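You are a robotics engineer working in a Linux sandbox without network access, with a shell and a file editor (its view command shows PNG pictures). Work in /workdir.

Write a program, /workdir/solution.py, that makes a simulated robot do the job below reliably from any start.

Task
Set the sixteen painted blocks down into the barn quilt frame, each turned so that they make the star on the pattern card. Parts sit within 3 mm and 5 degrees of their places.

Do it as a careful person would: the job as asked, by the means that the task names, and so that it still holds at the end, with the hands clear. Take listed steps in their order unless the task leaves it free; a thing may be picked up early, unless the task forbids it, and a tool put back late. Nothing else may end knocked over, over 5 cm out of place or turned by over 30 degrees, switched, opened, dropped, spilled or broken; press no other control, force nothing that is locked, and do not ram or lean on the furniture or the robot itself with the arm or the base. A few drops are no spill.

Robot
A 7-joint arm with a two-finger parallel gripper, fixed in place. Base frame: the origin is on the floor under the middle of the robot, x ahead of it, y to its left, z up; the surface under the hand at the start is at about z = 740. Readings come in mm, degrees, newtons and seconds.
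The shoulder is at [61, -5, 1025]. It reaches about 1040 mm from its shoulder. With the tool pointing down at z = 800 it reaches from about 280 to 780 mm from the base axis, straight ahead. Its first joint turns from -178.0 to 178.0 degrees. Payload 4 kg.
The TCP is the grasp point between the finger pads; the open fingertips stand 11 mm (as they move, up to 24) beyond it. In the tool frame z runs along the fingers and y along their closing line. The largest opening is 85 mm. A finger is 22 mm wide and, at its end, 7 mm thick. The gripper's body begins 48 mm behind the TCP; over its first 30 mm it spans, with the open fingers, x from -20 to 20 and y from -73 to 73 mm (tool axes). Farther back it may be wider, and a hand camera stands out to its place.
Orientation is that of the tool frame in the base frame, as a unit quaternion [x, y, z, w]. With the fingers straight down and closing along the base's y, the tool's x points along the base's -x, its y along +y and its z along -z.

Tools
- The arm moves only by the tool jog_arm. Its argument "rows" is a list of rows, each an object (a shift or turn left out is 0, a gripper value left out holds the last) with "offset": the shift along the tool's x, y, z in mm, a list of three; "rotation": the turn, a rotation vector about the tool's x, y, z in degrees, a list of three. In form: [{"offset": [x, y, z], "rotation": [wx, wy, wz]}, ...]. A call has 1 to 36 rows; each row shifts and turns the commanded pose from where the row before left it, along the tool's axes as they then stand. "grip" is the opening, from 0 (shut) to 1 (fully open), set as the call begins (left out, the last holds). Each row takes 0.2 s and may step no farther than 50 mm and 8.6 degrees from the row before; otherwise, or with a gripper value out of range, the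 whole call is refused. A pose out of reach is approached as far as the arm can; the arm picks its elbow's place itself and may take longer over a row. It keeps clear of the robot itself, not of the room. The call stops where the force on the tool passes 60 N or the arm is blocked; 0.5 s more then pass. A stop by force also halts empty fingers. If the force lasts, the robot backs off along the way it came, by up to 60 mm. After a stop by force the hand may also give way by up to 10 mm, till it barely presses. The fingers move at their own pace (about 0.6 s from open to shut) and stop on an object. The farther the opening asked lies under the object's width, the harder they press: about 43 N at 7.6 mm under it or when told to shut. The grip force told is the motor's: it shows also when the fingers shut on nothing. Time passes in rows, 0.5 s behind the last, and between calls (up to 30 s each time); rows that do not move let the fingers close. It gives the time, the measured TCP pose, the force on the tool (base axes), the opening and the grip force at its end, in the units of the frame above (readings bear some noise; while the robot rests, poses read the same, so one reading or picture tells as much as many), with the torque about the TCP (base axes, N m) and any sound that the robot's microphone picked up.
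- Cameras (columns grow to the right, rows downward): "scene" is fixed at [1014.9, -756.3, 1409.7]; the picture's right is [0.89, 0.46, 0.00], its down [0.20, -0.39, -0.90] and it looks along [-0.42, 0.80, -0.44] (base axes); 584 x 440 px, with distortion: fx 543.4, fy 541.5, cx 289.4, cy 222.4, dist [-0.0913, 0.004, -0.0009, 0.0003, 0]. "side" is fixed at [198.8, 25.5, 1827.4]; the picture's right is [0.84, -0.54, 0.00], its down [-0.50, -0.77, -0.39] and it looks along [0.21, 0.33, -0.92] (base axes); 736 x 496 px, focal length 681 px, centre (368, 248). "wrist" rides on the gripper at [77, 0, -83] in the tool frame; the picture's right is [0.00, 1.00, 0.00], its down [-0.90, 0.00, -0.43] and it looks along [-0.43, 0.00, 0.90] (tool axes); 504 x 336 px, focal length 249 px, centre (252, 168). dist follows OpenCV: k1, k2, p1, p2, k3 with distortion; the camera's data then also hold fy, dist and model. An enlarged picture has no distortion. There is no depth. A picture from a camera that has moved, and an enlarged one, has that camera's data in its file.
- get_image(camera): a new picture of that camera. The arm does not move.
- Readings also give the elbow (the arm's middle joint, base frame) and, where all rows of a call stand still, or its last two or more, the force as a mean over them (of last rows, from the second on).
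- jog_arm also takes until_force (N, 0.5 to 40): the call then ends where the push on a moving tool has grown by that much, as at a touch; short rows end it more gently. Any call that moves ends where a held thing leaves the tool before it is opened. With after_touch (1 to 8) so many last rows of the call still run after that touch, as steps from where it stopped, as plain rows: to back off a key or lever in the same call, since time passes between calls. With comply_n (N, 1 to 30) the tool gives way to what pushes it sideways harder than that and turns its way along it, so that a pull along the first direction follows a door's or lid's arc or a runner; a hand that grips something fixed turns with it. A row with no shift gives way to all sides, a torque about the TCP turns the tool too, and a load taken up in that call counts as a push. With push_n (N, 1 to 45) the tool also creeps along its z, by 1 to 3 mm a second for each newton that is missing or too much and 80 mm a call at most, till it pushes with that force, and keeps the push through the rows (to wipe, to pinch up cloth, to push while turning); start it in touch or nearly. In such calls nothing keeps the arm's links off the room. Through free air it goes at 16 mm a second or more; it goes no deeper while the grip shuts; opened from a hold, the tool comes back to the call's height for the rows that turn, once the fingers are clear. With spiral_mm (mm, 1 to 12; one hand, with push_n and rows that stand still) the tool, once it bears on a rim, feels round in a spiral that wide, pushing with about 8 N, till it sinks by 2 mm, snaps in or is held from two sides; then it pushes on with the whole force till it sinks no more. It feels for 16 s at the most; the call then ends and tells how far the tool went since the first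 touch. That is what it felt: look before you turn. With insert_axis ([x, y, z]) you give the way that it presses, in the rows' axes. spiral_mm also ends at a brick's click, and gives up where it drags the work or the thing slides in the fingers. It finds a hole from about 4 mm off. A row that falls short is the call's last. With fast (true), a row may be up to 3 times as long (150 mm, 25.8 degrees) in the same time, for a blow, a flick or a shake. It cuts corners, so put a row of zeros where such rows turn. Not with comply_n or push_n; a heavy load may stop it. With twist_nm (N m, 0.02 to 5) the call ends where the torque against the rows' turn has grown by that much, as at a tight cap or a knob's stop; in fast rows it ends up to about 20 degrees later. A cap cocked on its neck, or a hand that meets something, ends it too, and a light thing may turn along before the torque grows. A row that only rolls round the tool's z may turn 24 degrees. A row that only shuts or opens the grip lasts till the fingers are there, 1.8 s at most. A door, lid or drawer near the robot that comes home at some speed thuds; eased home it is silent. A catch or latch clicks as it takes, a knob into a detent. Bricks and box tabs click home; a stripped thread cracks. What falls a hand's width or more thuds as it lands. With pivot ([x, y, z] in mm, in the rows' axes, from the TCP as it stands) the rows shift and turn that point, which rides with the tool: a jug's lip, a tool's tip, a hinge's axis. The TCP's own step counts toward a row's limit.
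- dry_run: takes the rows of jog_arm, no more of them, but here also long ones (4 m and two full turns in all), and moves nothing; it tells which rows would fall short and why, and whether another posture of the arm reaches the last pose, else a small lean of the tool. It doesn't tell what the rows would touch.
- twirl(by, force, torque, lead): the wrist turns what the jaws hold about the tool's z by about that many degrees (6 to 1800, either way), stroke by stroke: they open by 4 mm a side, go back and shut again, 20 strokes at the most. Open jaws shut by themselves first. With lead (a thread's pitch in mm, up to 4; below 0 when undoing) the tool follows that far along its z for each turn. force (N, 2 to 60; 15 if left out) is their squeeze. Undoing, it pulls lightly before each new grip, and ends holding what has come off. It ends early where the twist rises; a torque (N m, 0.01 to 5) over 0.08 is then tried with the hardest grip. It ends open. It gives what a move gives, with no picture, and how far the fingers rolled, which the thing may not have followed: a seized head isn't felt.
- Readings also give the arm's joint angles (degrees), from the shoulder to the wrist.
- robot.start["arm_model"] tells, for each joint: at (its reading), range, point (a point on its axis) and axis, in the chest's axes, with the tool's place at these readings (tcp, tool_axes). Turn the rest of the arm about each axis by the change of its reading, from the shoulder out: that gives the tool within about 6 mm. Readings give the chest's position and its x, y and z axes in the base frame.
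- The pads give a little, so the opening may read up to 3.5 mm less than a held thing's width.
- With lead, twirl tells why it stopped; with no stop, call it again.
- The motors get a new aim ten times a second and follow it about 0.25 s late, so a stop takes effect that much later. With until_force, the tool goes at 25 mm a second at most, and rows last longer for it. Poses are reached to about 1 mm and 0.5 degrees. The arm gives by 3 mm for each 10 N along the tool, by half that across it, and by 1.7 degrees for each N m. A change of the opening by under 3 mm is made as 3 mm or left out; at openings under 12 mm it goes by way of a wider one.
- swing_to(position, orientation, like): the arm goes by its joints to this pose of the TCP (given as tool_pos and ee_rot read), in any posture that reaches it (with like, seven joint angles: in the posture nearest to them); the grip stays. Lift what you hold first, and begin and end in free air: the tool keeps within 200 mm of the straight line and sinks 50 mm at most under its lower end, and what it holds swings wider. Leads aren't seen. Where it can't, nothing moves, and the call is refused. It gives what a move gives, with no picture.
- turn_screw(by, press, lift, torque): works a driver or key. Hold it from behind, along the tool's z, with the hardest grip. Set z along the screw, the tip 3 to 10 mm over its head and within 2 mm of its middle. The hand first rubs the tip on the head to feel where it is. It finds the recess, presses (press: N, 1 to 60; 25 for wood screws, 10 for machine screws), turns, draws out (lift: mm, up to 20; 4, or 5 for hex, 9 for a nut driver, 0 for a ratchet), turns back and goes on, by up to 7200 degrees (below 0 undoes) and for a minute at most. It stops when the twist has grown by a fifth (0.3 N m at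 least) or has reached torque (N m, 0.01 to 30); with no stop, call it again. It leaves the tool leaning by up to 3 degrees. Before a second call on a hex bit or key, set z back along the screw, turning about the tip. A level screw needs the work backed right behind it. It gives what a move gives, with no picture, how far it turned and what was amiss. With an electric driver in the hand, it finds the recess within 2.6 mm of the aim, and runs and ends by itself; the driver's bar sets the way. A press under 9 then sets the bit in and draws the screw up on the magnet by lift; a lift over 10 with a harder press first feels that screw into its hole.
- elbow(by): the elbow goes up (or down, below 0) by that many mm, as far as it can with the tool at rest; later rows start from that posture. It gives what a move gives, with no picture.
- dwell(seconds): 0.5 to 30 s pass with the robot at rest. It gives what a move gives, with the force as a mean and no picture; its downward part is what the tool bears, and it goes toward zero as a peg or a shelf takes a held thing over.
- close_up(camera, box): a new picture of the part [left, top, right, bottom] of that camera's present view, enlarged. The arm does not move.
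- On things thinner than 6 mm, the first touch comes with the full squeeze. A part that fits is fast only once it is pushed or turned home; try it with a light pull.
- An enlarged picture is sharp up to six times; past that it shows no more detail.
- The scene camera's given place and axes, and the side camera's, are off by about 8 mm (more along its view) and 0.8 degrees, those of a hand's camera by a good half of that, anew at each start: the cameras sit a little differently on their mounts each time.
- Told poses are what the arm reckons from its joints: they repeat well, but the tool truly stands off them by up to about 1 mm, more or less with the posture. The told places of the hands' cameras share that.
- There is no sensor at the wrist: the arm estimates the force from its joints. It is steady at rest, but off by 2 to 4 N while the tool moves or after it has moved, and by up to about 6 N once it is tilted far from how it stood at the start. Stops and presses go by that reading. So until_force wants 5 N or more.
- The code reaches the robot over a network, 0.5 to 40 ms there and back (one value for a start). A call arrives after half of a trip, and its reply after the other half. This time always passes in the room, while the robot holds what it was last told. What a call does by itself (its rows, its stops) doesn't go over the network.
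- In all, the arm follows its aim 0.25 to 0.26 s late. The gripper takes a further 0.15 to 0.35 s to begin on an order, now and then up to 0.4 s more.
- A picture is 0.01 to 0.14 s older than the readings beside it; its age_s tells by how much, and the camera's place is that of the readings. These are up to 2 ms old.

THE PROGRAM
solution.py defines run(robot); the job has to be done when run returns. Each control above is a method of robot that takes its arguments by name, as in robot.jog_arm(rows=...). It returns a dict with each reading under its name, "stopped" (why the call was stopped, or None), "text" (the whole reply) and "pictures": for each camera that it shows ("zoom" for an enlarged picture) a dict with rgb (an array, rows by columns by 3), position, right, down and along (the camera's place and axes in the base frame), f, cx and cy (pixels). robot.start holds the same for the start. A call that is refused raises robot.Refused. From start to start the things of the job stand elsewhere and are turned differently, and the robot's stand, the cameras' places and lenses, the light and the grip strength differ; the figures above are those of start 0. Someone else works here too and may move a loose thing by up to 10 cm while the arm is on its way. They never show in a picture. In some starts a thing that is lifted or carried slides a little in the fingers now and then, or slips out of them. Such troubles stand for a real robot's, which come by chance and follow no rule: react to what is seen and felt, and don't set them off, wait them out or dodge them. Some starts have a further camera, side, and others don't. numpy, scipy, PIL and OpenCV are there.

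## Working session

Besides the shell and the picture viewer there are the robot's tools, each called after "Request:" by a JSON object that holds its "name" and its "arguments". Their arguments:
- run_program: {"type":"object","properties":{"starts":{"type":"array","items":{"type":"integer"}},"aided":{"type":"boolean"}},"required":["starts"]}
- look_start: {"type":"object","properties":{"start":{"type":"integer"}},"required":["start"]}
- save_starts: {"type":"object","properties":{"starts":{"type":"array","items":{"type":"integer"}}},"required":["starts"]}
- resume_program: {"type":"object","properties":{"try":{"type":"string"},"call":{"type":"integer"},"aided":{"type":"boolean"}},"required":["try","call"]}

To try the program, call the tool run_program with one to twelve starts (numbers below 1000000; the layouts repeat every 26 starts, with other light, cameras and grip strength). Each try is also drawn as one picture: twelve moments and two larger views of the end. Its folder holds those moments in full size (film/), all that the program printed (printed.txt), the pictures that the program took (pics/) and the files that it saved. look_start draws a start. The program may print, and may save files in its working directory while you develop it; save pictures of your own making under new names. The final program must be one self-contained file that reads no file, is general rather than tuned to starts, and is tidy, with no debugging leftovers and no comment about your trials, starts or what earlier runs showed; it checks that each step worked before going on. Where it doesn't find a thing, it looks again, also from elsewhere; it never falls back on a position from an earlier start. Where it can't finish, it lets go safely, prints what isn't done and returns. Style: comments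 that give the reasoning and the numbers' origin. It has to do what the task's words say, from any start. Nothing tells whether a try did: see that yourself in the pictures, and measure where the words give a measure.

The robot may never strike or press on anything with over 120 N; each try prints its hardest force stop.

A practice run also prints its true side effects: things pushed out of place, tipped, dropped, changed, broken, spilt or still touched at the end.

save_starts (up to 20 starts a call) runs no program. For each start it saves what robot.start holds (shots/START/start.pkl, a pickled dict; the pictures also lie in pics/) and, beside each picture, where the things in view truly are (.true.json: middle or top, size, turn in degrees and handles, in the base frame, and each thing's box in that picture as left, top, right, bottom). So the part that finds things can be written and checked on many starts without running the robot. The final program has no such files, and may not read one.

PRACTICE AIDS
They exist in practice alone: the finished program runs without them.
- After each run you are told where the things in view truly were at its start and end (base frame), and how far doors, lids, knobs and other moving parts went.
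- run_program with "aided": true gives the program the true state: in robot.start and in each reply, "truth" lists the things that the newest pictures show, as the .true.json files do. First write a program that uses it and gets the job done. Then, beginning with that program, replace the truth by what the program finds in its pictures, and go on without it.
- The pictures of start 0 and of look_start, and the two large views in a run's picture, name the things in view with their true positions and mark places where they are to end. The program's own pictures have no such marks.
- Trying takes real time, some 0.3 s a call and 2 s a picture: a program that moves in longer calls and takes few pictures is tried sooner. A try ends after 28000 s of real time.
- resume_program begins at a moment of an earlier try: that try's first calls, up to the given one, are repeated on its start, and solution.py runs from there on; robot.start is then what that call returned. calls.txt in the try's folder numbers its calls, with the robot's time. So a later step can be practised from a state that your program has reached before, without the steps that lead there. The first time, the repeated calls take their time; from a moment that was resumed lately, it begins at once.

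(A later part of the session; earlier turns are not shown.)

View /workdir/runs/011_start1/film.png

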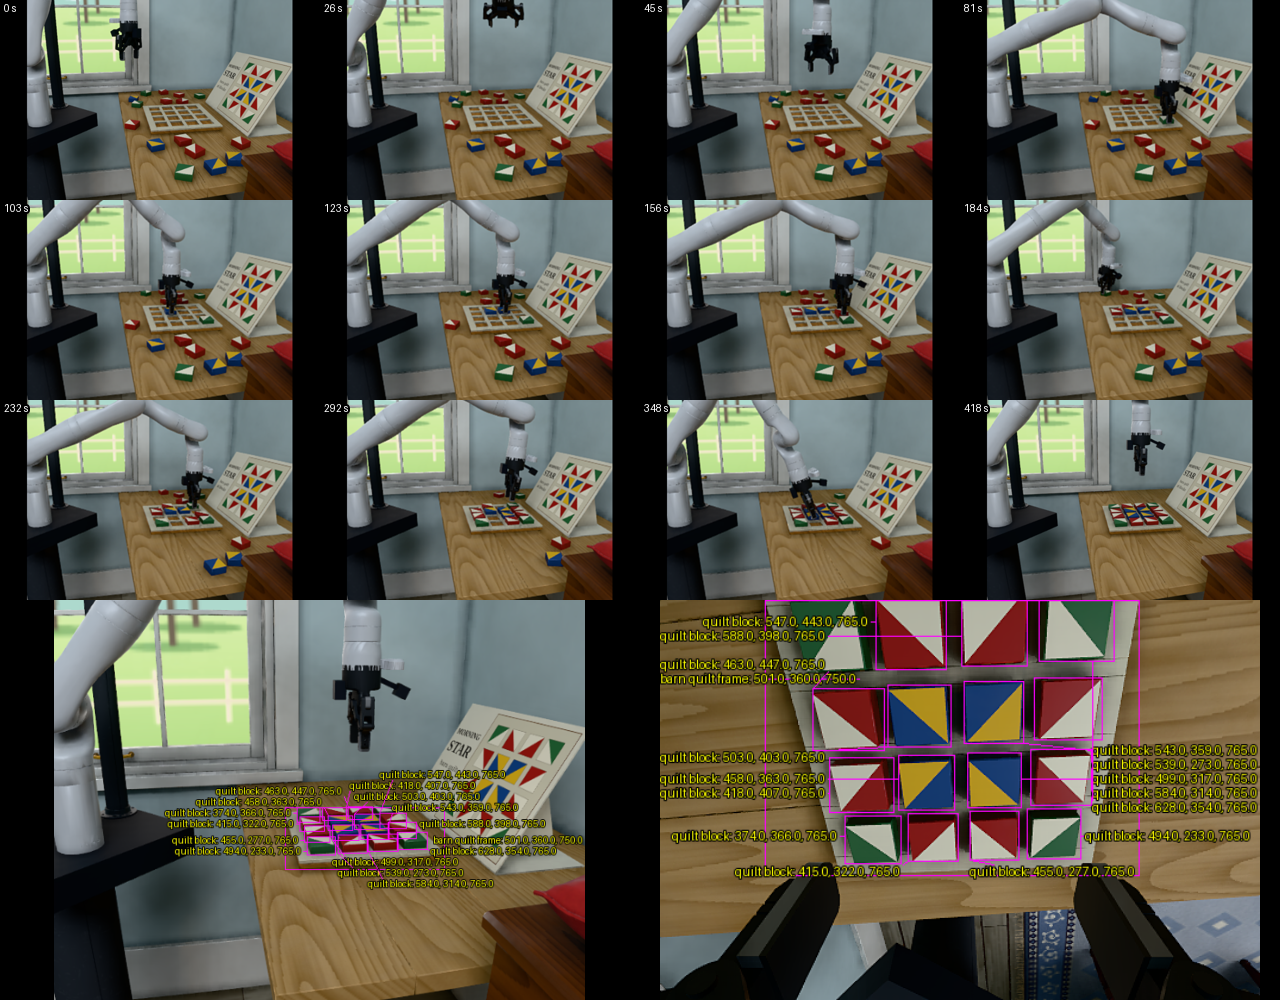

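```bash
cd /workdir && wc -l src/*.py && cat src/e_job.py
```

```text
  266 src/a_base.py
  397 src/b_vision.py
   59 src/c_card.py
  304 src/d_plan.py
  457 src/e_job.py
   79 src/z_debug.py
 1562 total


# ----------------------------------------------------------------------------------------------------------- the job

SQUEEZE = 34.0      # well under a block's width: the full force, and the jaws visibly close if the block gets away
RELEASE = 50.0      # frees a seated block and keeps the fingers off its neighbours


class GiveUp(Exception):
    pass


class Job:
    def __init__(self, robot):
        self.robot = robot
        self.arm = Arm(robot)
        self.scene = Scene(self.arm)
        self.mount = MOUNT
        self.gains = np.ones(3)     # take the colour cast out of the wrist pictures
        self.held = None            # the block in the fingers, in the tool's axes
        self.doubts = []            # points where a block that isn't accounted for may lie

    # ---- the first look round

    def snap(self):
        return self.robot.get_image(camera="wrist")["pictures"]["wrist"], self.arm.tool, self.arm.opening

    def develop(self, shot):
        picture, tool, opening = shot
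        return View(picture, self.gains).attach(tool, self.mount, opening)

    def look(self):
        return self.develop(self.snap())

    def aloft(self, p, radii, z, roll=0.0, lean=0.0):
        """A pose at height z, as nearly over p as these distances from the shoulder allow."""
        arm = self.arm
        spot = arm.shoulder + heading(arm.azimuth(p)) * np.clip(apart(p, arm.shoulder), *radii)
        return tool_at(at_height(spot, z), arm.azimuth(p) + roll, lean)

    def hub(self, z, roll=0.0, lean=0.0):
        """High over the frame there is room to turn and lean the hand every way."""
        return self.aloft(self.scene.frame.p, (480, 620), z, roll, lean)

    def over_lattice(self, frame, roll=0.0):
        """From here the frame just fills the picture."""
        return self.aloft(frame.p, (330, 620), TABLE_Z + 210, roll)

    def panorama(self):
        """Three pictures that together take in the table and the card."""
        shots = []
        for roll in (-75, 0, 75):
            self.arm.swing(self.hub(TABLE_Z + 390, roll, 48))
            shots.append(self.snap())
        return shots

    def find_frame(self):
        """Find the frame in the first pictures, or else by looking round. Gives the views taken while calibrating."""
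        arm, scene = self.arm, self.scene
        start = arm.tool
        views = [View(picture) for picture in self.robot.start["pictures"].values()]
        arm.move(self.aloft(start.p, (330, 600), TABLE_Z + 310, arm.roll(start)), opening=85)
        for roll in (0, -70, 70, -140, 140, None):
            score, scene.frame = spot_frame(views, arm.shoulder, 900)
            if score > 0.4:
                arm.move(self.hub(TABLE_Z + 310))
                arm.swing(self.hub(TABLE_Z + 310))
                views = self.calibrate()
                if views:
                    return views
            if roll is not None:
                arm.swing(self.aloft(start.p, (380, 420), TABLE_Z + 390, roll, 25))
                views = [self.look()]
        raise GiveUp("the frame was not found")

    def calibrate(self):
        """See the lattice from far and near and from all sides: that tells the camera's errors from the frame's place."""
        arm, scene = self.arm, self.scene
        shots = self.panorama()
        score, frame = spot_frame(map(self.develop, shots), scene.frame.p, 300)
        if score < 0.4:
            return None
        for roll in (135, 45, -45, -135):
            arm.swing(self.over_lattice(frame, roll))
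            shots.append(self.snap())
        views = [self.develop(shot) for shot in shots]
        fits = [fit_frame(view, frame, (15, 15, 6, 1, 1, 3), (12, 6, 3, 2)) for view in views]
        sightings = [(view, fit.matches) for view, fit in zip(views, fits) if fit.share > 0.4]
        if len(sightings) < 5:
            return None
        mount, frame, scatter = fit_mount(sightings, self.mount, frame)
        if scatter > 0.7:       # pixels; views that agree leave half of that
            return None
        self.mount, scene.frame = mount, frame
        rgb, seen = self.develop(shots[-1]).colours(frame(LATTICE[0] + 6 * LATTICE[2]))
        white = np.median(rgb[seen], 0)
        self.gains = self.gains * (1, 1, 0.91) * white[1] / white       # the lattice is a warm white
        return [self.develop(shot) for shot in shots]

    def find_card(self, views):
        """Read the pattern, if need be from further pictures aimed at what shows of it."""
        scene = self.scene
        for roll, lean in ((0, 54), (-40, 54), (40, 54), (-100, 48), (100, 48), (0, 60), (None, None)):
            reading = next(filter(None, map(read_card, views)), None)
            if reading:
                break
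            if roll is None:
                raise GiveUp("the pattern card could not be read")
            view, triangles = max(((view, printed_triangles(view)) for view in views), key=lambda v: len(v[1]))
            if len(triangles) >= 6:
                middle = (np.median([corners.mean(0) for _, corners in triangles], 0) - view.centre) / view.focal
                roll = roll / 4 + wrap(bearing(view.camera.R @ (*middle, 1)) - self.arm.azimuth(scene.frame.p))
            self.arm.swing(self.hub(TABLE_Z + 390, np.clip(roll, -100, 100), lean))
            views = [self.look()]
        scene.card, printed = reading
        # The top of the picture goes to the frame's side that is next to the card.
        scene.frame = Place.level(scene.frame.p, scene.card.yaw + wrap(scene.frame.yaw - scene.card.yaw, 90))
        for cell in CELLS:
            paint, place = min(printed, key=lambda block: apart(block.place.p, cell_centre(cell)))
            scene.pattern[cell] = Block(paint, place.shifted(SEAT_H * UP))

    # ---- keeping track of the frame and the blocks

    def track_frame(self, view, hiding=(), rough=None):
        """The frame as this picture shows it, or None. Its level part is kept as the frame's place."""
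        scene = self.scene
        fit = fit_frame(view, rough or scene.frame, (3, 3, 1, 0.2, 0.2, 1), (6, 3, 2),
                        [scene.pattern[cell] for cell in scene.seated], [b.place for b in scene.loose] + list(hiding))
        if fit.share < 0.5:
            return None
        scene.frame = Place.level(at_height(fit.place.p, scene.frame.p[2]), fit.place.yaw)
        return fit.place

    def follow_frame(self, view):
        """Like track_frame, for a picture of the whole frame, which may have been moved."""
        old = self.scene.frame
        score, rough = spot_frame([view], old.p, 300, empty=False)
        rough = Place.level(at_height(rough.p, old.p[2]), old.yaw + wrap(rough.yaw - old.yaw, 90))
        return (score > 0.4 and self.track_frame(view, rough=rough)) or self.track_frame(view)

    def sits(self, view, frame, cell):
        """Whether a close picture shows the cell's block down in its pocket, and turned as the pattern has it.

        A seated block's corners are seen within 1.5 mm of their places; one that hangs on the rim is 7 mm up there.
        """
        paint, place = self.scene.pattern[cell].paint, frame * self.scene.pattern[cell].place
        others = self.scene.neighbours(place)
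        if np.linalg.norm(place.p - view.camera.p) > 350 or face_score(view, place, paint, others) < 0.8:
            return False
        fit = fit_block(view, place, paint, (4, 4, 0.1, 0.1, 0.1, 5), (4, 2, 1.5), others, lowest=frame.p[2] + 2)
        return fit.share > 0.4 and np.linalg.norm(fit.place(BLOCK_CORNERS) - place(BLOCK_CORNERS), axis=1).max() < 2

    def note_blocks(self, view, centre, radius):
        """Note the blocks round a point that sit in their pockets or lie face up on the table, and give them."""
        scene, found = self.scene, []
        board = lattice_points(np.linspace(CARD_X[0] + 30, CARD_X[1], 12), np.linspace(*CARD_Y, 12), (0,))
        view.fill(view.open, scene.card(board), 0.0)        # its foot is left open, as a block may show against it
        cells = [cell for cell in scene.open_cells() if apart(scene.target(cell).p, centre) < radius
                 and face_score(view, scene.target(cell), scene.pattern[cell].paint) > 0.4]
        frame = cells and self.track_frame(view, [scene.target(cell) for cell in cells])
        for cell in cells:
            if frame and self.sits(view, frame, cell):
                scene.seated.add(cell)
                found.append(Block(scene.pattern[cell].paint, scene.target(cell)))
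        lying = []
        for paint, rough in spot_blocks(view, level_grid(centre, radius, TABLE_Z + 2 * BLOCK_HALF[2], SPOT_STEP)):
            if scene.over_frame(rough.p, 15) or any(apart(block.place.p, rough.p) < 30 for block in lying):
                continue
            others = [place for place in scene.neighbours(rough) if apart(place.p, rough.p) > 40]
            fit = fit_block(view, rough, paint, (6, 6, 0.1, 0.1, 0.1, 8), (5, 3, 1.5), others)
            if fit.share > 0.45 and face_score(view, fit.place, paint, others) > 0.7:
                lying.append(Block(paint, fit.place))
        found += lying
        scene.loose = lying + [old for old in scene.loose
                               if all(np.linalg.norm(old.place.p - new.place.p) > 20 for new in found)]
        return found

    def refit(self, view, block):
        """A block at any tilt, measured anew from about its known place; None if the picture doesn't bear it out."""
        scene = self.scene
        lowest = scene.frame.p[2] + 2 if scene.over_frame(block.place.p) else -np.inf
        fit = fit_block(view, block.place, block.paint, (2, 2, 2, 3, 3, 3), (5, 3, 1.5),
                        scene.neighbours(block.place), lowest=lowest)
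        return Block(block.paint, fit.place) if fit.share > 0.35 else None

    def note_tumbled(self, views, point):
        """Look for one missing block, lying any way, in several views of a point."""
        scene, candidates = self.scene, []
        for paint in scene.missing():
            strays = [stray_paint(view, paint, scene.blocks()) for view in views]
            place, area = fit_tumbled(views, strays, point, 150)
            candidates.append((area, Block(paint, place)))
        area, block = max(candidates, key=lambda candidate: candidate[0])
        if area > 400:          # a block shows 1000 mm2 of paint or more, part of which other blocks may claim
            seen = list(filter(None, (self.refit(view, block) for view in views)))
            if 2 * len(seen) > len(views):
                scene.loose.append(block)

    def inspect(self, point):
        """Look at a point from one side after the other, till a missing block has turned up there."""
        scene, views = self.scene, []
        known = len(scene.blocks())
        for tool in scene.lookouts(point):
            if self.travel(tool, 85):
                views.append(self.look())
                self.note_blocks(views[-1], point, 170)
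                if len(scene.blocks()) > known:
                    return
        if views and scene.missing():
            self.note_tumbled(views, point)

    def note_strays(self, views):
        """Paint that no known block explains, on the table or just past its known part, is worth a closer look."""
        scene = self.scene
        grid = level_grid(scene.frame.p, 700, TABLE_Z + BLOCK_HALF[2], 5)
        for view, paint in itertools.product(views, scene.missing()):
            for spot in stray_spots(view, stray_paint(view, paint, scene.blocks()), grid):
                if beyond(scene.table_sides, spot[None])[0] < 130 and all(apart(spot, p) > 70 for p in self.doubts):
                    self.doubts.append(spot)
        self.doubts.sort(key=lambda p: beyond(scene.table_sides, p[None])[0])

    def survey(self, views):
        for view in views:
            self.note_blocks(view, self.scene.frame.p, 620)

    def search(self, from_hub):
        """Look for missing blocks: all round from over the frame, or from over the corners of the table."""
        scene = self.scene
        if from_hub:
            if self.travel(self.hub(TABLE_Z + 310), 85):
                views = [self.develop(shot) for shot in self.panorama()]
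                self.arm.swing(self.hub(TABLE_Z + 310))
                self.survey(views)
                self.note_strays(views)
            return
        for corner in scene.table_corners:
            if scene.missing() and any(self.travel(tool, 85) for tool in scene.lookouts(at_height(corner, TABLE_Z))):
                views = [self.look()]
                self.survey(views)
                self.note_strays(views)

    def check_frame(self):
        """Look the whole frame over from two sides. Blocks that aren't seen to sit get a closer look."""
        scene, confirmed = self.scene, set()
        for roll in (50, -50):
            if self.travel(self.over_lattice(scene.frame, roll), 85):
                view = self.look()
                frame = self.follow_frame(view)
                confirmed |= {cell for cell in scene.seated - confirmed if frame and self.sits(view, frame, cell)}
        self.doubts += [scene.target(cell).p for cell in scene.seated - confirmed]
        scene.seated = confirmed

    # ---- handling

    def holding(self):
        """The pads give by up to 3.5 mm; a block held askew is as wide as its diagonal at most."""
        return BLOCK_WIDTH - 4 < self.arm.opening < BLOCK_WIDTH * np.sqrt(2)

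    def travel(self, goal, opening=None):
        """Go to a pose round what is known. If the arm only lagged or strayed, it tries once more from there."""
        arm, held = self.arm, self.held and self.held.place
        for _ in range(2):
            goals = self.scene.route(goal, max(arm.opening, opening or 0), held)
            if goals and arm.move(*goals, opening=opening):
                return True
            if not goals or arm.reply["stopped"]:
                break
        return False

    def pick(self, block, grasp):
        """Look again from just short of the grip, since the block may have been moved; then take it and lift it."""
        arm, scene = self.arm, self.scene
        if not self.travel(backed_off(block.place * grasp.grip), grasp.opening):
            return False
        scene.loose.remove(block)
        view = self.look()
        there = [new for new in self.note_blocks(view, block.place.p, 140) if apart(new.place.p, block.place.p) < 30]
        if not there:
            there = list(filter(None, [self.refit(view, block)]))
            scene.loose += there
        if not there:
            self.doubts.append(block.place.p)
            return False
        if there[0] not in scene.loose or there[0].paint != block.paint or max(there[0].place.gap(block.place)) > 12:
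            return False
        block, grasp = there[0], scene.assess(there[0], grasp.grip, grasp.direct)
        if not grasp:
            return False
        tool = block.place * grasp.grip
        scene.loose.remove(block)
        self.held = Block(block.paint, grasp.grip.inverse())
        if not (arm.move(backed_off(tool, 35), opening=grasp.opening) and arm.move(tool, until_force=14)):
            return False
        arm.grip(SQUEEZE)
        self.held = Block(block.paint, arm.tool.inverse() * block.place)
        return self.holding() and arm.move(lifted(tool, block.place), step=20) and self.holding()

    def see_held(self, view):
        """Measure how the block sits in the fingers. It can have slid along the pads, and turned about their line."""
        paint, place = self.held
        view.open, blanked = np.ones_like(view.open), view.open     # the camera sees it whole between the fingers
        starts = [view.tool * place.shifted((0, -place.p[1], slid)) for slid in (0, 6)]
        fits = [fit_block(view, start, paint, (4, 0.5, 5, 1, 6, 1), (12, 6, 3, 2), axes=view.tool.R) for start in starts]
        view.open = blanked
        fit = max(fits, key=lambda fit: fit.share)
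        if fit.share < 0.35:
            return None
        self.held = Block(paint, view.tool.inverse() * fit.place)
        return fit.place

    def lower_into(self, seat):
        """Lower the tool to where the block is seated. Tells whether it got over halfway down the pocket."""
        arm = self.arm
        brink = seat.shifted((POCKET_DEPTH + 4) * UP)
        if arm.move(brink, step=10, rest=2, until_force=14):
            arm.trim(brink)
            arm.move(seat, step=2, until_force=16)
            if self.holding() and arm.tool.p[2] - seat.p[2] > 3:
                arm.feel_down()
        return self.holding() and arm.tool.p[2] - seat.p[2] < 3

    def insert(self, cell):
        """Carry the held block to its pocket, set it in and look at it. False leaves it in the fingers, or lost."""
        arm, scene = self.arm, self.scene
        for _ in range(3):
            target = scene.target(cell)
            if not (self.travel(lifted(target * self.held.place.inverse(), target)) and self.holding()):
                return False
            view = self.look()
            block = self.see_held(view)
            grip = self.held.place.inverse()
            if not block or scene.placing_cost(target, grip) == np.inf:
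                return False
            frame = self.track_frame(view, [block])
            if not frame:
                if self.travel(self.over_lattice(scene.frame)) and self.holding():
                    self.follow_frame(self.look())
                continue
            seat = Place.level((frame * scene.pattern[cell].place).p, scene.target(cell).yaw) * grip
            if self.lower_into(seat):
                self.let_go(RELEASE)
                self.note_blocks(self.look(), target.p, 40)
                if cell not in scene.seated:
                    self.doubts.append(target.p)
                return True
            if not self.holding():
                return False
            arm.move(lifted(seat, target), step=10)
        self.doubts.append(scene.target(cell).p)    # something may lie in the way
        return False

    def park(self):
        """Set the held block on a free spot, feeling for the table, to be taken again with a better grip."""
        arm, scene = self.arm, self.scene
        grip = self.held.place.inverse()
        place = scene.parking_place(Block(self.held.paint, arm.tool * self.held.place), grip)
        if not (place and self.travel(lifted(place * grip, place)) and self.holding()):
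            return False
        if arm.move((place * grip).shifted(18 * UP), step=15):
            arm.move((place * grip).shifted(-2 * UP), step=4, until_force=10)
        if not self.holding():
            return False
        self.let_go(arm.opening + 14)
        if not any(apart(new.place.p, place.p) < 40 for new in self.note_blocks(self.look(), place.p, 70)):
            self.doubts.append(place.p)
        return True

    def let_go(self, opening):
        """Open, rise till the fingertips are over the block, and draw back to where the camera sees it."""
        arm = self.arm
        arm.grip(opening)
        self.held = None
        clear = arm.tool.shifted(16 * UP)
        arm.move(clear, backed_off(clear, 55), step=15)

    def recover(self):
        """After a failed step: set down what is still held, right where it is, and mark the spot for a look."""
        arm = self.arm
        block = arm.tool * self.held.place
        if self.holding() and arm.reply["grip_force"] > 10:
            arm.move(arm.tool.shifted((TABLE_Z - underside(block)) * UP), step=4, until_force=10)
        self.let_go(max(arm.opening + 4, RELEASE))
        self.doubts.append(block.p)

    def handle_next(self):
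        """Take one loose block a step further. False if there is none that can be gripped."""
        scene = self.scene

        def turn_of(block):
            # Those that keep failing go last, those that lie on the frame first. Else the easiest to reach go first,
            # which makes room for parking the far ones.
            failed = sum(apart(tool.p, block.place.p) < 30 for tool in scene.setbacks)
            reach = abs(apart(block.place.p, self.arm.shoulder) - 450)
            return failed // 2, not scene.over_frame(block.place.p, 25), reach

        wanted = {scene.pattern[cell].paint for cell in scene.open_cells()}
        for block in sorted(scene.loose, key=turn_of):
            grasp = block.paint in wanted and scene.best_grasp(block)
            if grasp:
                break
        else:
            return False
        if self.pick(block, grasp):
            cost, cell = scene.best_cell(self.held, self.held.place.inverse())
            if not (grasp.direct and cost < np.inf and self.insert(cell)) and self.holding():
                self.park()
        else:
            scene.setbacks.append(block.place * grasp.grip)
        if self.held:
            self.recover()
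        return True

    def work(self):
        arm, scene = self.arm, self.scene
        views = self.find_frame()
        self.find_card(views[:3])
        self.survey(views)
        scene.outline_table()
        self.note_strays(views)
        checked, searches = False, 0
        for _ in range(150):        # some 20 steps do it when nothing goes wrong
            if arm.twisted() and self.travel(self.hub(TABLE_Z + 240)):
                arm.swing(self.hub(TABLE_Z + 240))
            if self.doubts and scene.missing():
                self.inspect(self.doubts.pop(0))
                continue
            self.doubts = []
            if self.handle_next():
                checked = False
            elif not checked:
                self.check_frame()
                checked = True
            elif not scene.open_cells():
                return
            elif searches < 6:
                self.search(from_hub=searches % 2 == 0)
                searches += 1
            else:
                raise GiveUp("blocks could not be found or reached")
        raise GiveUp("blocks would not go into their pockets")

    def stand_down(self):
        """Leave nothing in the fingers, and the hand clear of the table."""
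        if self.held:
            self.recover()
        if self.scene.room_sides is not None:
            self.travel(self.over_lattice(self.scene.frame))


def run(robot):
    job = Job(robot)
    try:
        job.work()
    except (GiveUp, robot.Refused) as reason:
        places = ", ".join(f"row {row + 1} column {column + 1}" for row, column in job.scene.open_cells())
        print(f"Not done: {reason}. No block is seen to sit at {places}.")
    job.stand_down()
```

```bash
cd /workdir && cat src/a_base.py && cat src/z_debug.py && cat build.sh
```

```text
"""Set sixteen painted blocks into the barn quilt frame so that they make the star on the pattern card.

The wrist camera does the measuring: it is calibrated on the frame's lattice, reads the pattern off the card and finds
the blocks. Each block is looked at from close by, gripped across two sides, seen in one picture with its pocket (so
that the camera's own errors cancel), lowered by feel and looked at again. Blocks that are too far off for an upright
grip, or that have tumbled, are first set down on a free spot of the table. Units are mm, degrees and newtons.
"""
import itertools
from collections import Counter, namedtuple

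import cv2
import numpy as np
from scipy import ndimage
from scipy.optimize import least_squares
from scipy.spatial import ConvexHull
from scipy.spatial.transform import Rotation

# The table's height is given in the job's description; the parts' sizes are measured in calibrated wrist pictures.
TABLE_Z = 740.0
PITCH = 60.0                                # from pocket to pocket
POCKET = 47.0                               # a pocket's width: 0.5 mm of play on each side of a block
POCKET_DEPTH = 7.0
FRAME_HALF = 138.0
LATTICE_H = 21.0                            # the lattice's top over the table
BLOCK_HALF = np.array([23.0, 23.0, 11.0])
BLOCK_WIDTH = 2 * BLOCK_HALF[0]
CHAMFER = 1.0
PAINTS = ("red", "green", "blue")           # a block's body; half of its top is cream, or yellow on blue
CELLS = list(itertools.product(range(4), range(4)))     # row (from the top of the picture), column (from its left)
UP = np.array([0.0, 0.0, 1.0])


# ---------------------------------------------------------------------------------------------------------- geometry

def heading(deg):
    return np.array([np.cos(np.radians(deg)), np.sin(np.radians(deg)), 0.0])


def bearing(v):
    return float(np.degrees(np.arctan2(v[1], v[0])))


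def wrap(deg, period=360.0):
    return (deg + period / 2) % period - period / 2


def turn(rotvec):
    return Rotation.from_rotvec(rotvec, degrees=True).as_matrix()


def apart(a, b):
    """Distance as seen from above."""
    return float(np.hypot(a[0] - b[0], a[1] - b[1]))


def at_height(p, z):
    return np.array([p[0], p[1], z])


def lattice_points(x, y, z):
    """All combinations of the given coordinates, such as the corners of a box."""
    return np.array(list(itertools.product(x, y, z)), float)


def level_grid(centre, radius, z, step):
    g = np.arange(-radius, radius + step / 2, step)
    x, y = np.meshgrid(centre[0] + g, centre[1] + g)
    return np.stack([x, y, np.full_like(x, z)], -1)


def cell_centre(cell):
    """In the axes of the frame or the card: x to the top of the picture, y to its left."""
    return np.array([(1.5 - cell[0]) * PITCH, (1.5 - cell[1]) * PITCH, 0.0])


class Place:
    """A rigid pose. Calling it takes points from its own axes to the outer ones; a * b chains two."""

    def __init__(self, R, p):
        self.R, self.p = np.array(R, float), np.array(p, float)

    @staticmethod
    def level(p, yaw):
        return Place(turn([0, 0, yaw]), p)

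    def __call__(self, points):
        return np.asarray(points, float) @ self.R.T + self.p

    def local(self, points):
        return (np.asarray(points, float) - self.p) @ self.R

    def __mul__(self, other):
        return Place(self.R @ other.R, self(other.p))

    def inverse(self):
        return Place(self.R.T, -self.R.T @ self.p)

    def shifted(self, by):
        return Place(self.R, self.p + by)

    def nudged(self, delta, axes=np.eye(3)):
        """Shifted by delta[:3] and turned about its own origin by delta[3:], both along the given axes."""
        return Place(turn(axes @ delta[3:]) @ self.R, self.p + axes @ delta[:3])

    def gap(self, other):
        """The distance and the angle to another place."""
        angle = Rotation.from_matrix(self.R.T @ other.R).magnitude()
        return float(np.linalg.norm(self.p - other.p)), float(np.degrees(angle))

    @property
    def yaw(self):
        return bearing(self.R[:, 0])

    @property
    def tilt(self):
        return float(np.degrees(np.arccos(np.clip(self.R[2, 2], -1, 1))))


# A block's own z stands on its painted face, and the light half of that face is where x + y > 0.
Block = namedtuple("Block", "paint place")
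BLOCK_CORNERS = np.vstack([lattice_points(*[(-h, h) for h in BLOCK_HALF - CHAMFER + CHAMFER * e]) for e in np.eye(3)])


def underside(block):
    """The height of the lowest corner of a block at that place."""
    return float(block(BLOCK_CORNERS)[:, 2].min())


# --------------------------------------------------------------------------------------------------------------- arm

# From robot.start["arm_model"]: the two long links, and the wrist's centre behind the TCP.
UPPER_ARM, FOREARM, WRIST_BACK = 420.0, 314.0, 309.0
# Shoulder to wrist's centre, and the wrist's bend: a little inside what the elbow (2..145) and joint 6 (117) allow.
REACH = (255.0, 729.0)
WRIST_BEND = 112.0


def fingertip(opening):
    """How far the fingertips stand beyond the TCP. They swing on 57 mm links: 11 mm when open, 24 mm when shut."""
    return np.sqrt(57.0 ** 2 - (opening / 2 - 5) ** 2) - 32.0


def tool_at(position, yaw, lean=0.0):
    """The tool pointing down, its camera towards yaw; with lean > 0 the fingers point that way too."""
    return Place(turn([0, 0, yaw]) @ turn([0, -lean, 0]) @ np.diag([1.0, -1.0, -1.0]), position)


def to_place(q):
    return Place(turn([q[4], q[5], 0.0]) @ tool_at(q[:3], q[3]).R, q[:3])


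def to_coordinates(tool, near_yaw):
    """Position, yaw and lean vector. Paths are straight in these, so the wrist never winds past its last stop."""
    axis = np.cross(-UP, tool.R[:, 2])
    sine = np.linalg.norm(axis)
    lean = axis * np.degrees(np.arctan2(sine, -tool.R[2, 2])) / max(sine, 1e-9)
    yaw = bearing(turn(-lean) @ tool.R[:, 0])
    return np.array([*tool.p, near_yaw + wrap(yaw - near_yaw), lean[0], lean[1]])


class Arm:
    """Moves to poses in the base frame. jog_arm's rows start from the commanded pose, so `aim` keeps track of it."""

    def __init__(self, robot):
        self.robot = robot
        self.shoulder = np.add(robot.start["chest position"], [*robot.start["arm_model"]["point"][0][:2], 0.0])
        self.take_over(robot.start)

    def take_over(self, reply):
        """Go on from the measured pose, as the robot itself does after a stop."""
        self.reply = reply
        self.aim = to_coordinates(self.tool, self.azimuth(self.tool.p) + reply["joint angles"][6])

    @property
    def tool(self):
        return Place(Rotation.from_quat(self.reply["ee_rot"]).as_matrix(), self.reply["tool_pos"])

    @property
    def opening(self):
        return float(np.clip(self.reply["gripper_width"], 0, 85))

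    def azimuth(self, p):
        return bearing(p - self.shoulder)

    def roll(self, tool):
        """The tool's yaw from "camera outwards", which is about what the last joint reads."""
        return wrap(to_coordinates(tool, 0)[3] - self.azimuth(tool.p))

    def stretch(self, tool):
        return float(np.linalg.norm(tool((0, 0, -WRIST_BACK)) - self.shoulder))

    def upright_posture(self, tool):
        """The joint angles for a pose with the elbow straight up, where the links are farthest from the room."""
        wrist = tool((0, 0, -WRIST_BACK)) - self.shoulder
        d = np.clip(np.linalg.norm(wrist), *REACH)
        spread = np.arccos((UPPER_ARM ** 2 + d ** 2 - FOREARM ** 2) / (2 * UPPER_ARM * d))
        j2 = np.degrees(np.arctan2(np.hypot(*wrist[:2]), wrist[2]) - spread)
        j4 = np.degrees(np.arccos((d ** 2 - UPPER_ARM ** 2 - FOREARM ** 2) / (2 * UPPER_ARM * FOREARM)))
        forearm = turn([0, 0, bearing(wrist)]) @ turn([0, j2 + j4, 0])
        hand = forearm.T @ tool.R
        a, b, c = bearing(hand[:, 2]), Place(hand, tool.p).tilt, bearing((hand[2, 0], -hand[2, 1]))
        if abs(a) > 90:
            a, b, c = a + 180, -b, c + 180
        return np.array([bearing(wrist), j2, 0.0, j4, wrap(-a), b, wrap(-c)])

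    def reaches(self, tool):
        return REACH[0] < self.stretch(tool) < REACH[1] and abs(self.upright_posture(tool)[5]) < WRIST_BEND

    def twisted(self):
        """Jogs let the elbow wander; far from upright, joints run into their limits."""
        return np.abs(self.reply["joint angles"] - self.upright_posture(self.tool))[[0, 2, 4]].max() > 50

    def swing(self, goal):
        """A move by the joints that ends in the upright posture; only for use high over the table."""
        try:
            self.take_over(self.robot.swing_to(position=goal.p.tolist(), like=self.upright_posture(goal).tolist(),
                                               orientation=Rotation.from_matrix(goal.R).as_quat().tolist()))
        except self.robot.Refused:
            self.move(goal)

    def path(self, goals, step):
        """Coordinates from the present aim through the goals, within a row's limits of 50 mm and 8.6 degrees."""
        points = [self.aim]
        for goal in goals:
            a, b = points[-1], to_coordinates(goal, self.azimuth(goal.p))
            n = int(np.ceil(max(1, np.linalg.norm((b - a)[:3]) / step, np.linalg.norm((b - a)[3:]) / 8.0)))
            points += [a + (b - a) * (k + 1) / n for k in range(n)]
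        return points

    def move(self, *goals, step=40.0, rest=0, opening=None, **options):
        """Go through the goals, step mm a row, then stand for `rest` rows. Tells whether the tool got there."""
        if opening is not None:
            options["grip"] = opening / 85
        points = self.path(goals + goals[-1:] * rest, step)
        for k in range(0, len(points) - 1, 36):
            part = [to_place(q) for q in points[k:k + 37]]
            steps = [a.inverse() * b for a, b in zip(part, part[1:])]
            rows = [{"offset": s.p.tolist(), "rotation": Rotation.from_matrix(s.R).as_rotvec(degrees=True).tolist()}
                    for s in steps]
            self.reply = self.robot.jog_arm(rows=rows, **options)
            self.aim = points[k + len(rows)]
            miss = to_coordinates(self.tool, self.aim[3]) - self.aim
            short, in_free_air = np.abs(miss).max() > 5, "until_force" not in options
            if self.reply["stopped"] or (short and in_free_air):
                self.take_over(self.reply)
            elif in_free_air:
                # What is left is partly sag, which stays, and partly lag, which doesn't: so only part of it is booked.
                self.aim = self.aim + 0.4 * miss
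            if self.reply["stopped"] or short:
                return False
        return True

    def trim(self, goal):
        """Poses are reached to about 1 mm; repeating the move brings that within a pocket's play."""
        for _ in range(3):
            if apart(self.tool.p, goal.p) < 0.4 and self.tool.gap(goal)[1] < 0.4:
                break
            self.move(goal, rest=2)

    def feel_down(self):
        """From a touch on a rim, feel round for the hole with a light push."""
        down = self.tool.R.T @ -UP
        self.take_over(self.robot.jog_arm(rows=[{}], push_n=8, spiral_mm=3, insert_axis=down.tolist()))

    def grip(self, opening):
        self.reply = self.robot.jog_arm(rows=[{}], grip=opening / 85)

# ======== development wrapper (not part of the final program)
import time, pickle, functools
np.set_printoptions(precision=1, suppress=True, linewidth=200)
_LOG = open('dev.txt', 'w'); _SHOTS = []; _J = []
def log(*a):
    print(*a, file=_LOG); _LOG.flush()
def _fmt(x):
    if isinstance(x, Place): return 'P(%s y%.1f t%.1f)' % (x.p, x.yaw, min(x.tilt, 180 - x.tilt))
    if isinstance(x, Block): return '%s:%s%s' % (x.paint, _fmt(x.place), 'DOWN' if x.place.tilt > 90 else '')
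    if isinstance(x, Grasp): return 'G(c%.1f %s o%d d%d)' % (x.cost, _fmt(x.grip), x.opening, x.direct)
    if isinstance(x, Fit): return 'F(%s s%.2f)' % (_fmt(x.place), x.share)
    if isinstance(x, (list, tuple)): return '[' + ', '.join(map(_fmt, x)) + ']'
    if isinstance(x, View): return 'view'
    if isinstance(x, float): return '%.1f' % x
    return str(x)[:60]
def _trace(cls, name, extra=None, before=False):
    f = getattr(cls, name, None)
    if f is None: return
    @functools.wraps(f)
    def g(self, *a, **k):
        t = time.process_time()
        if before: log('>', name, _fmt(a)[:200])
        r = f(self, *a, **k)
        log(' ', name, '' if before else _fmt(a[-1:] if name == 'move' else [x for x in a if not isinstance(x, View)]), '->', _fmt(r), extra(self, a, r) if extra else '', 'cpu%.1f' % (time.process_time() - t) if time.process_time() - t > .5 else '')
        return r
    setattr(cls, name, g)
def _arm(self, a, r):
    y = self.reply
    return 't%.0f err%s F%s w%.1f j%s %s %s' % (y['t'], (self.tool.p - a[-1].p) if isinstance(a[-1], Place) else '', np.array(y['ft_force']), y['gripper_width'], np.round(y['joint angles']).astype(int), y['stopped'] or '', y.get('sound') or y.get('sounds') or '')
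_trace(Arm, 'move', _arm); _trace(Arm, 'grip', _arm); _trace(Arm, 'swing', _arm)
for _n in ('pick', 'insert', 'park', 'survey', 'recover', 'inspect', 'follow_frame', 'check_frame', 'calibrate', 'search', 'note_tumbled'): _trace(Job, _n, before=True)
for _n in ('note_blocks', 'track_frame', 'refit'): _trace(Job, _n)
_trace(Job, 'note_strays', lambda s, a, r: _fmt(s.doubts))
_trace(Arm, 'feel_down', lambda s, a, r: _arm(s, [0], r) + s.reply['text'][:300].replace(chr(10), ' | '))
_trace(Job, 'see_held', lambda s, a, r: _fmt(s.held))
_trace(Job, 'find_card', lambda s, a, r: _fmt([s.scene.card, s.scene.frame, s.mount]) + str(s.gains))
_snap = Job.snap
def _snap2(self):
    s = _snap(self); log('  shot', len(_SHOTS))
    _SHOTS.append(dict(pic={k: v for k, v in s[0].items()}, R=s[1].R, p=s[1].p, opening=s[2], truth=self.arm.reply.get('truth'), t=self.arm.reply['t'],
        mount=(self.mount.R, self.mount.p), gains=self.gains, frame=self.scene.frame and (self.scene.frame.R, self.scene.frame.p), card=self.scene.card and (self.scene.card.R, self.scene.card.p),
        held=self.held and (self.held.paint, self.held.place.R, self.held.place.p), blocks=[(b.place.R, b.place.p, b.paint) for b in self.scene.blocks()]))
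    return s
Job.snap = _snap2
_init = Job.__init__
def _init2(self, robot):
    _init(self, robot); _J.append(self)
Job.__init__ = _init2
_run = run
def run(robot):
    try:
        _run(robot)
    finally:
        pickle.dump(_SHOTS, open('shots.pkl', 'wb'))
        print('seated', len(_J[0].scene.seated), 'loose', len(_J[0].scene.loose), 't', _J[0].arm.reply['t'], 'shots', len(_SHOTS))

_fm = fit_mount
def fit_mount(*a):
    r = _fm(*a); log('  fit_mount', len(a[0]), _fmt(r[:2]), round(r[2], 2)); return r
_sf = spot_frame
def spot_frame(*a, **k):
    r = _sf(*a, **k); log('  spot_frame', round(r[0], 2), _fmt(r[1])); return r
_rt = Scene.route
def _rt2(self, *a):
    t = time.process_time(); r = _rt(self, *a)
    if r is None or len(r) > 1: log('  route', _fmt(r), 'cpu%.1f' % (time.process_time() - t))
    return r
Scene.route = _rt2

_ft = fit_tumbled
def fit_tumbled(*a):
    r = _ft(*a); log('  fit_tumbled', len(a[0]), _fmt(r[0]), 'tilt %.0f' % r[0].tilt, 'area %.0f' % r[1]); return r
_bg = Scene.best_grasp
def _bg2(self, b):
    t = time.process_time(); r = _bg(self, b)
    if r is None or time.process_time() - t > 1: log('  best_grasp', _fmt(b), _fmt(r), 'cpu%.1f' % (time.process_time() - t))
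    return r
Scene.best_grasp = _bg2
#!/bin/bash
cd /workdir; cat src/a_base.py src/b_vision.py src/c_card.py src/d_plan.py src/e_job.py > solution.py
[ "$1" = final ] || cat src/z_debug.py >> solution.py
[ -n "$2" ] && cat $2 >> solution.py
python -m py_compile solution.py && wc -l solution.py
```

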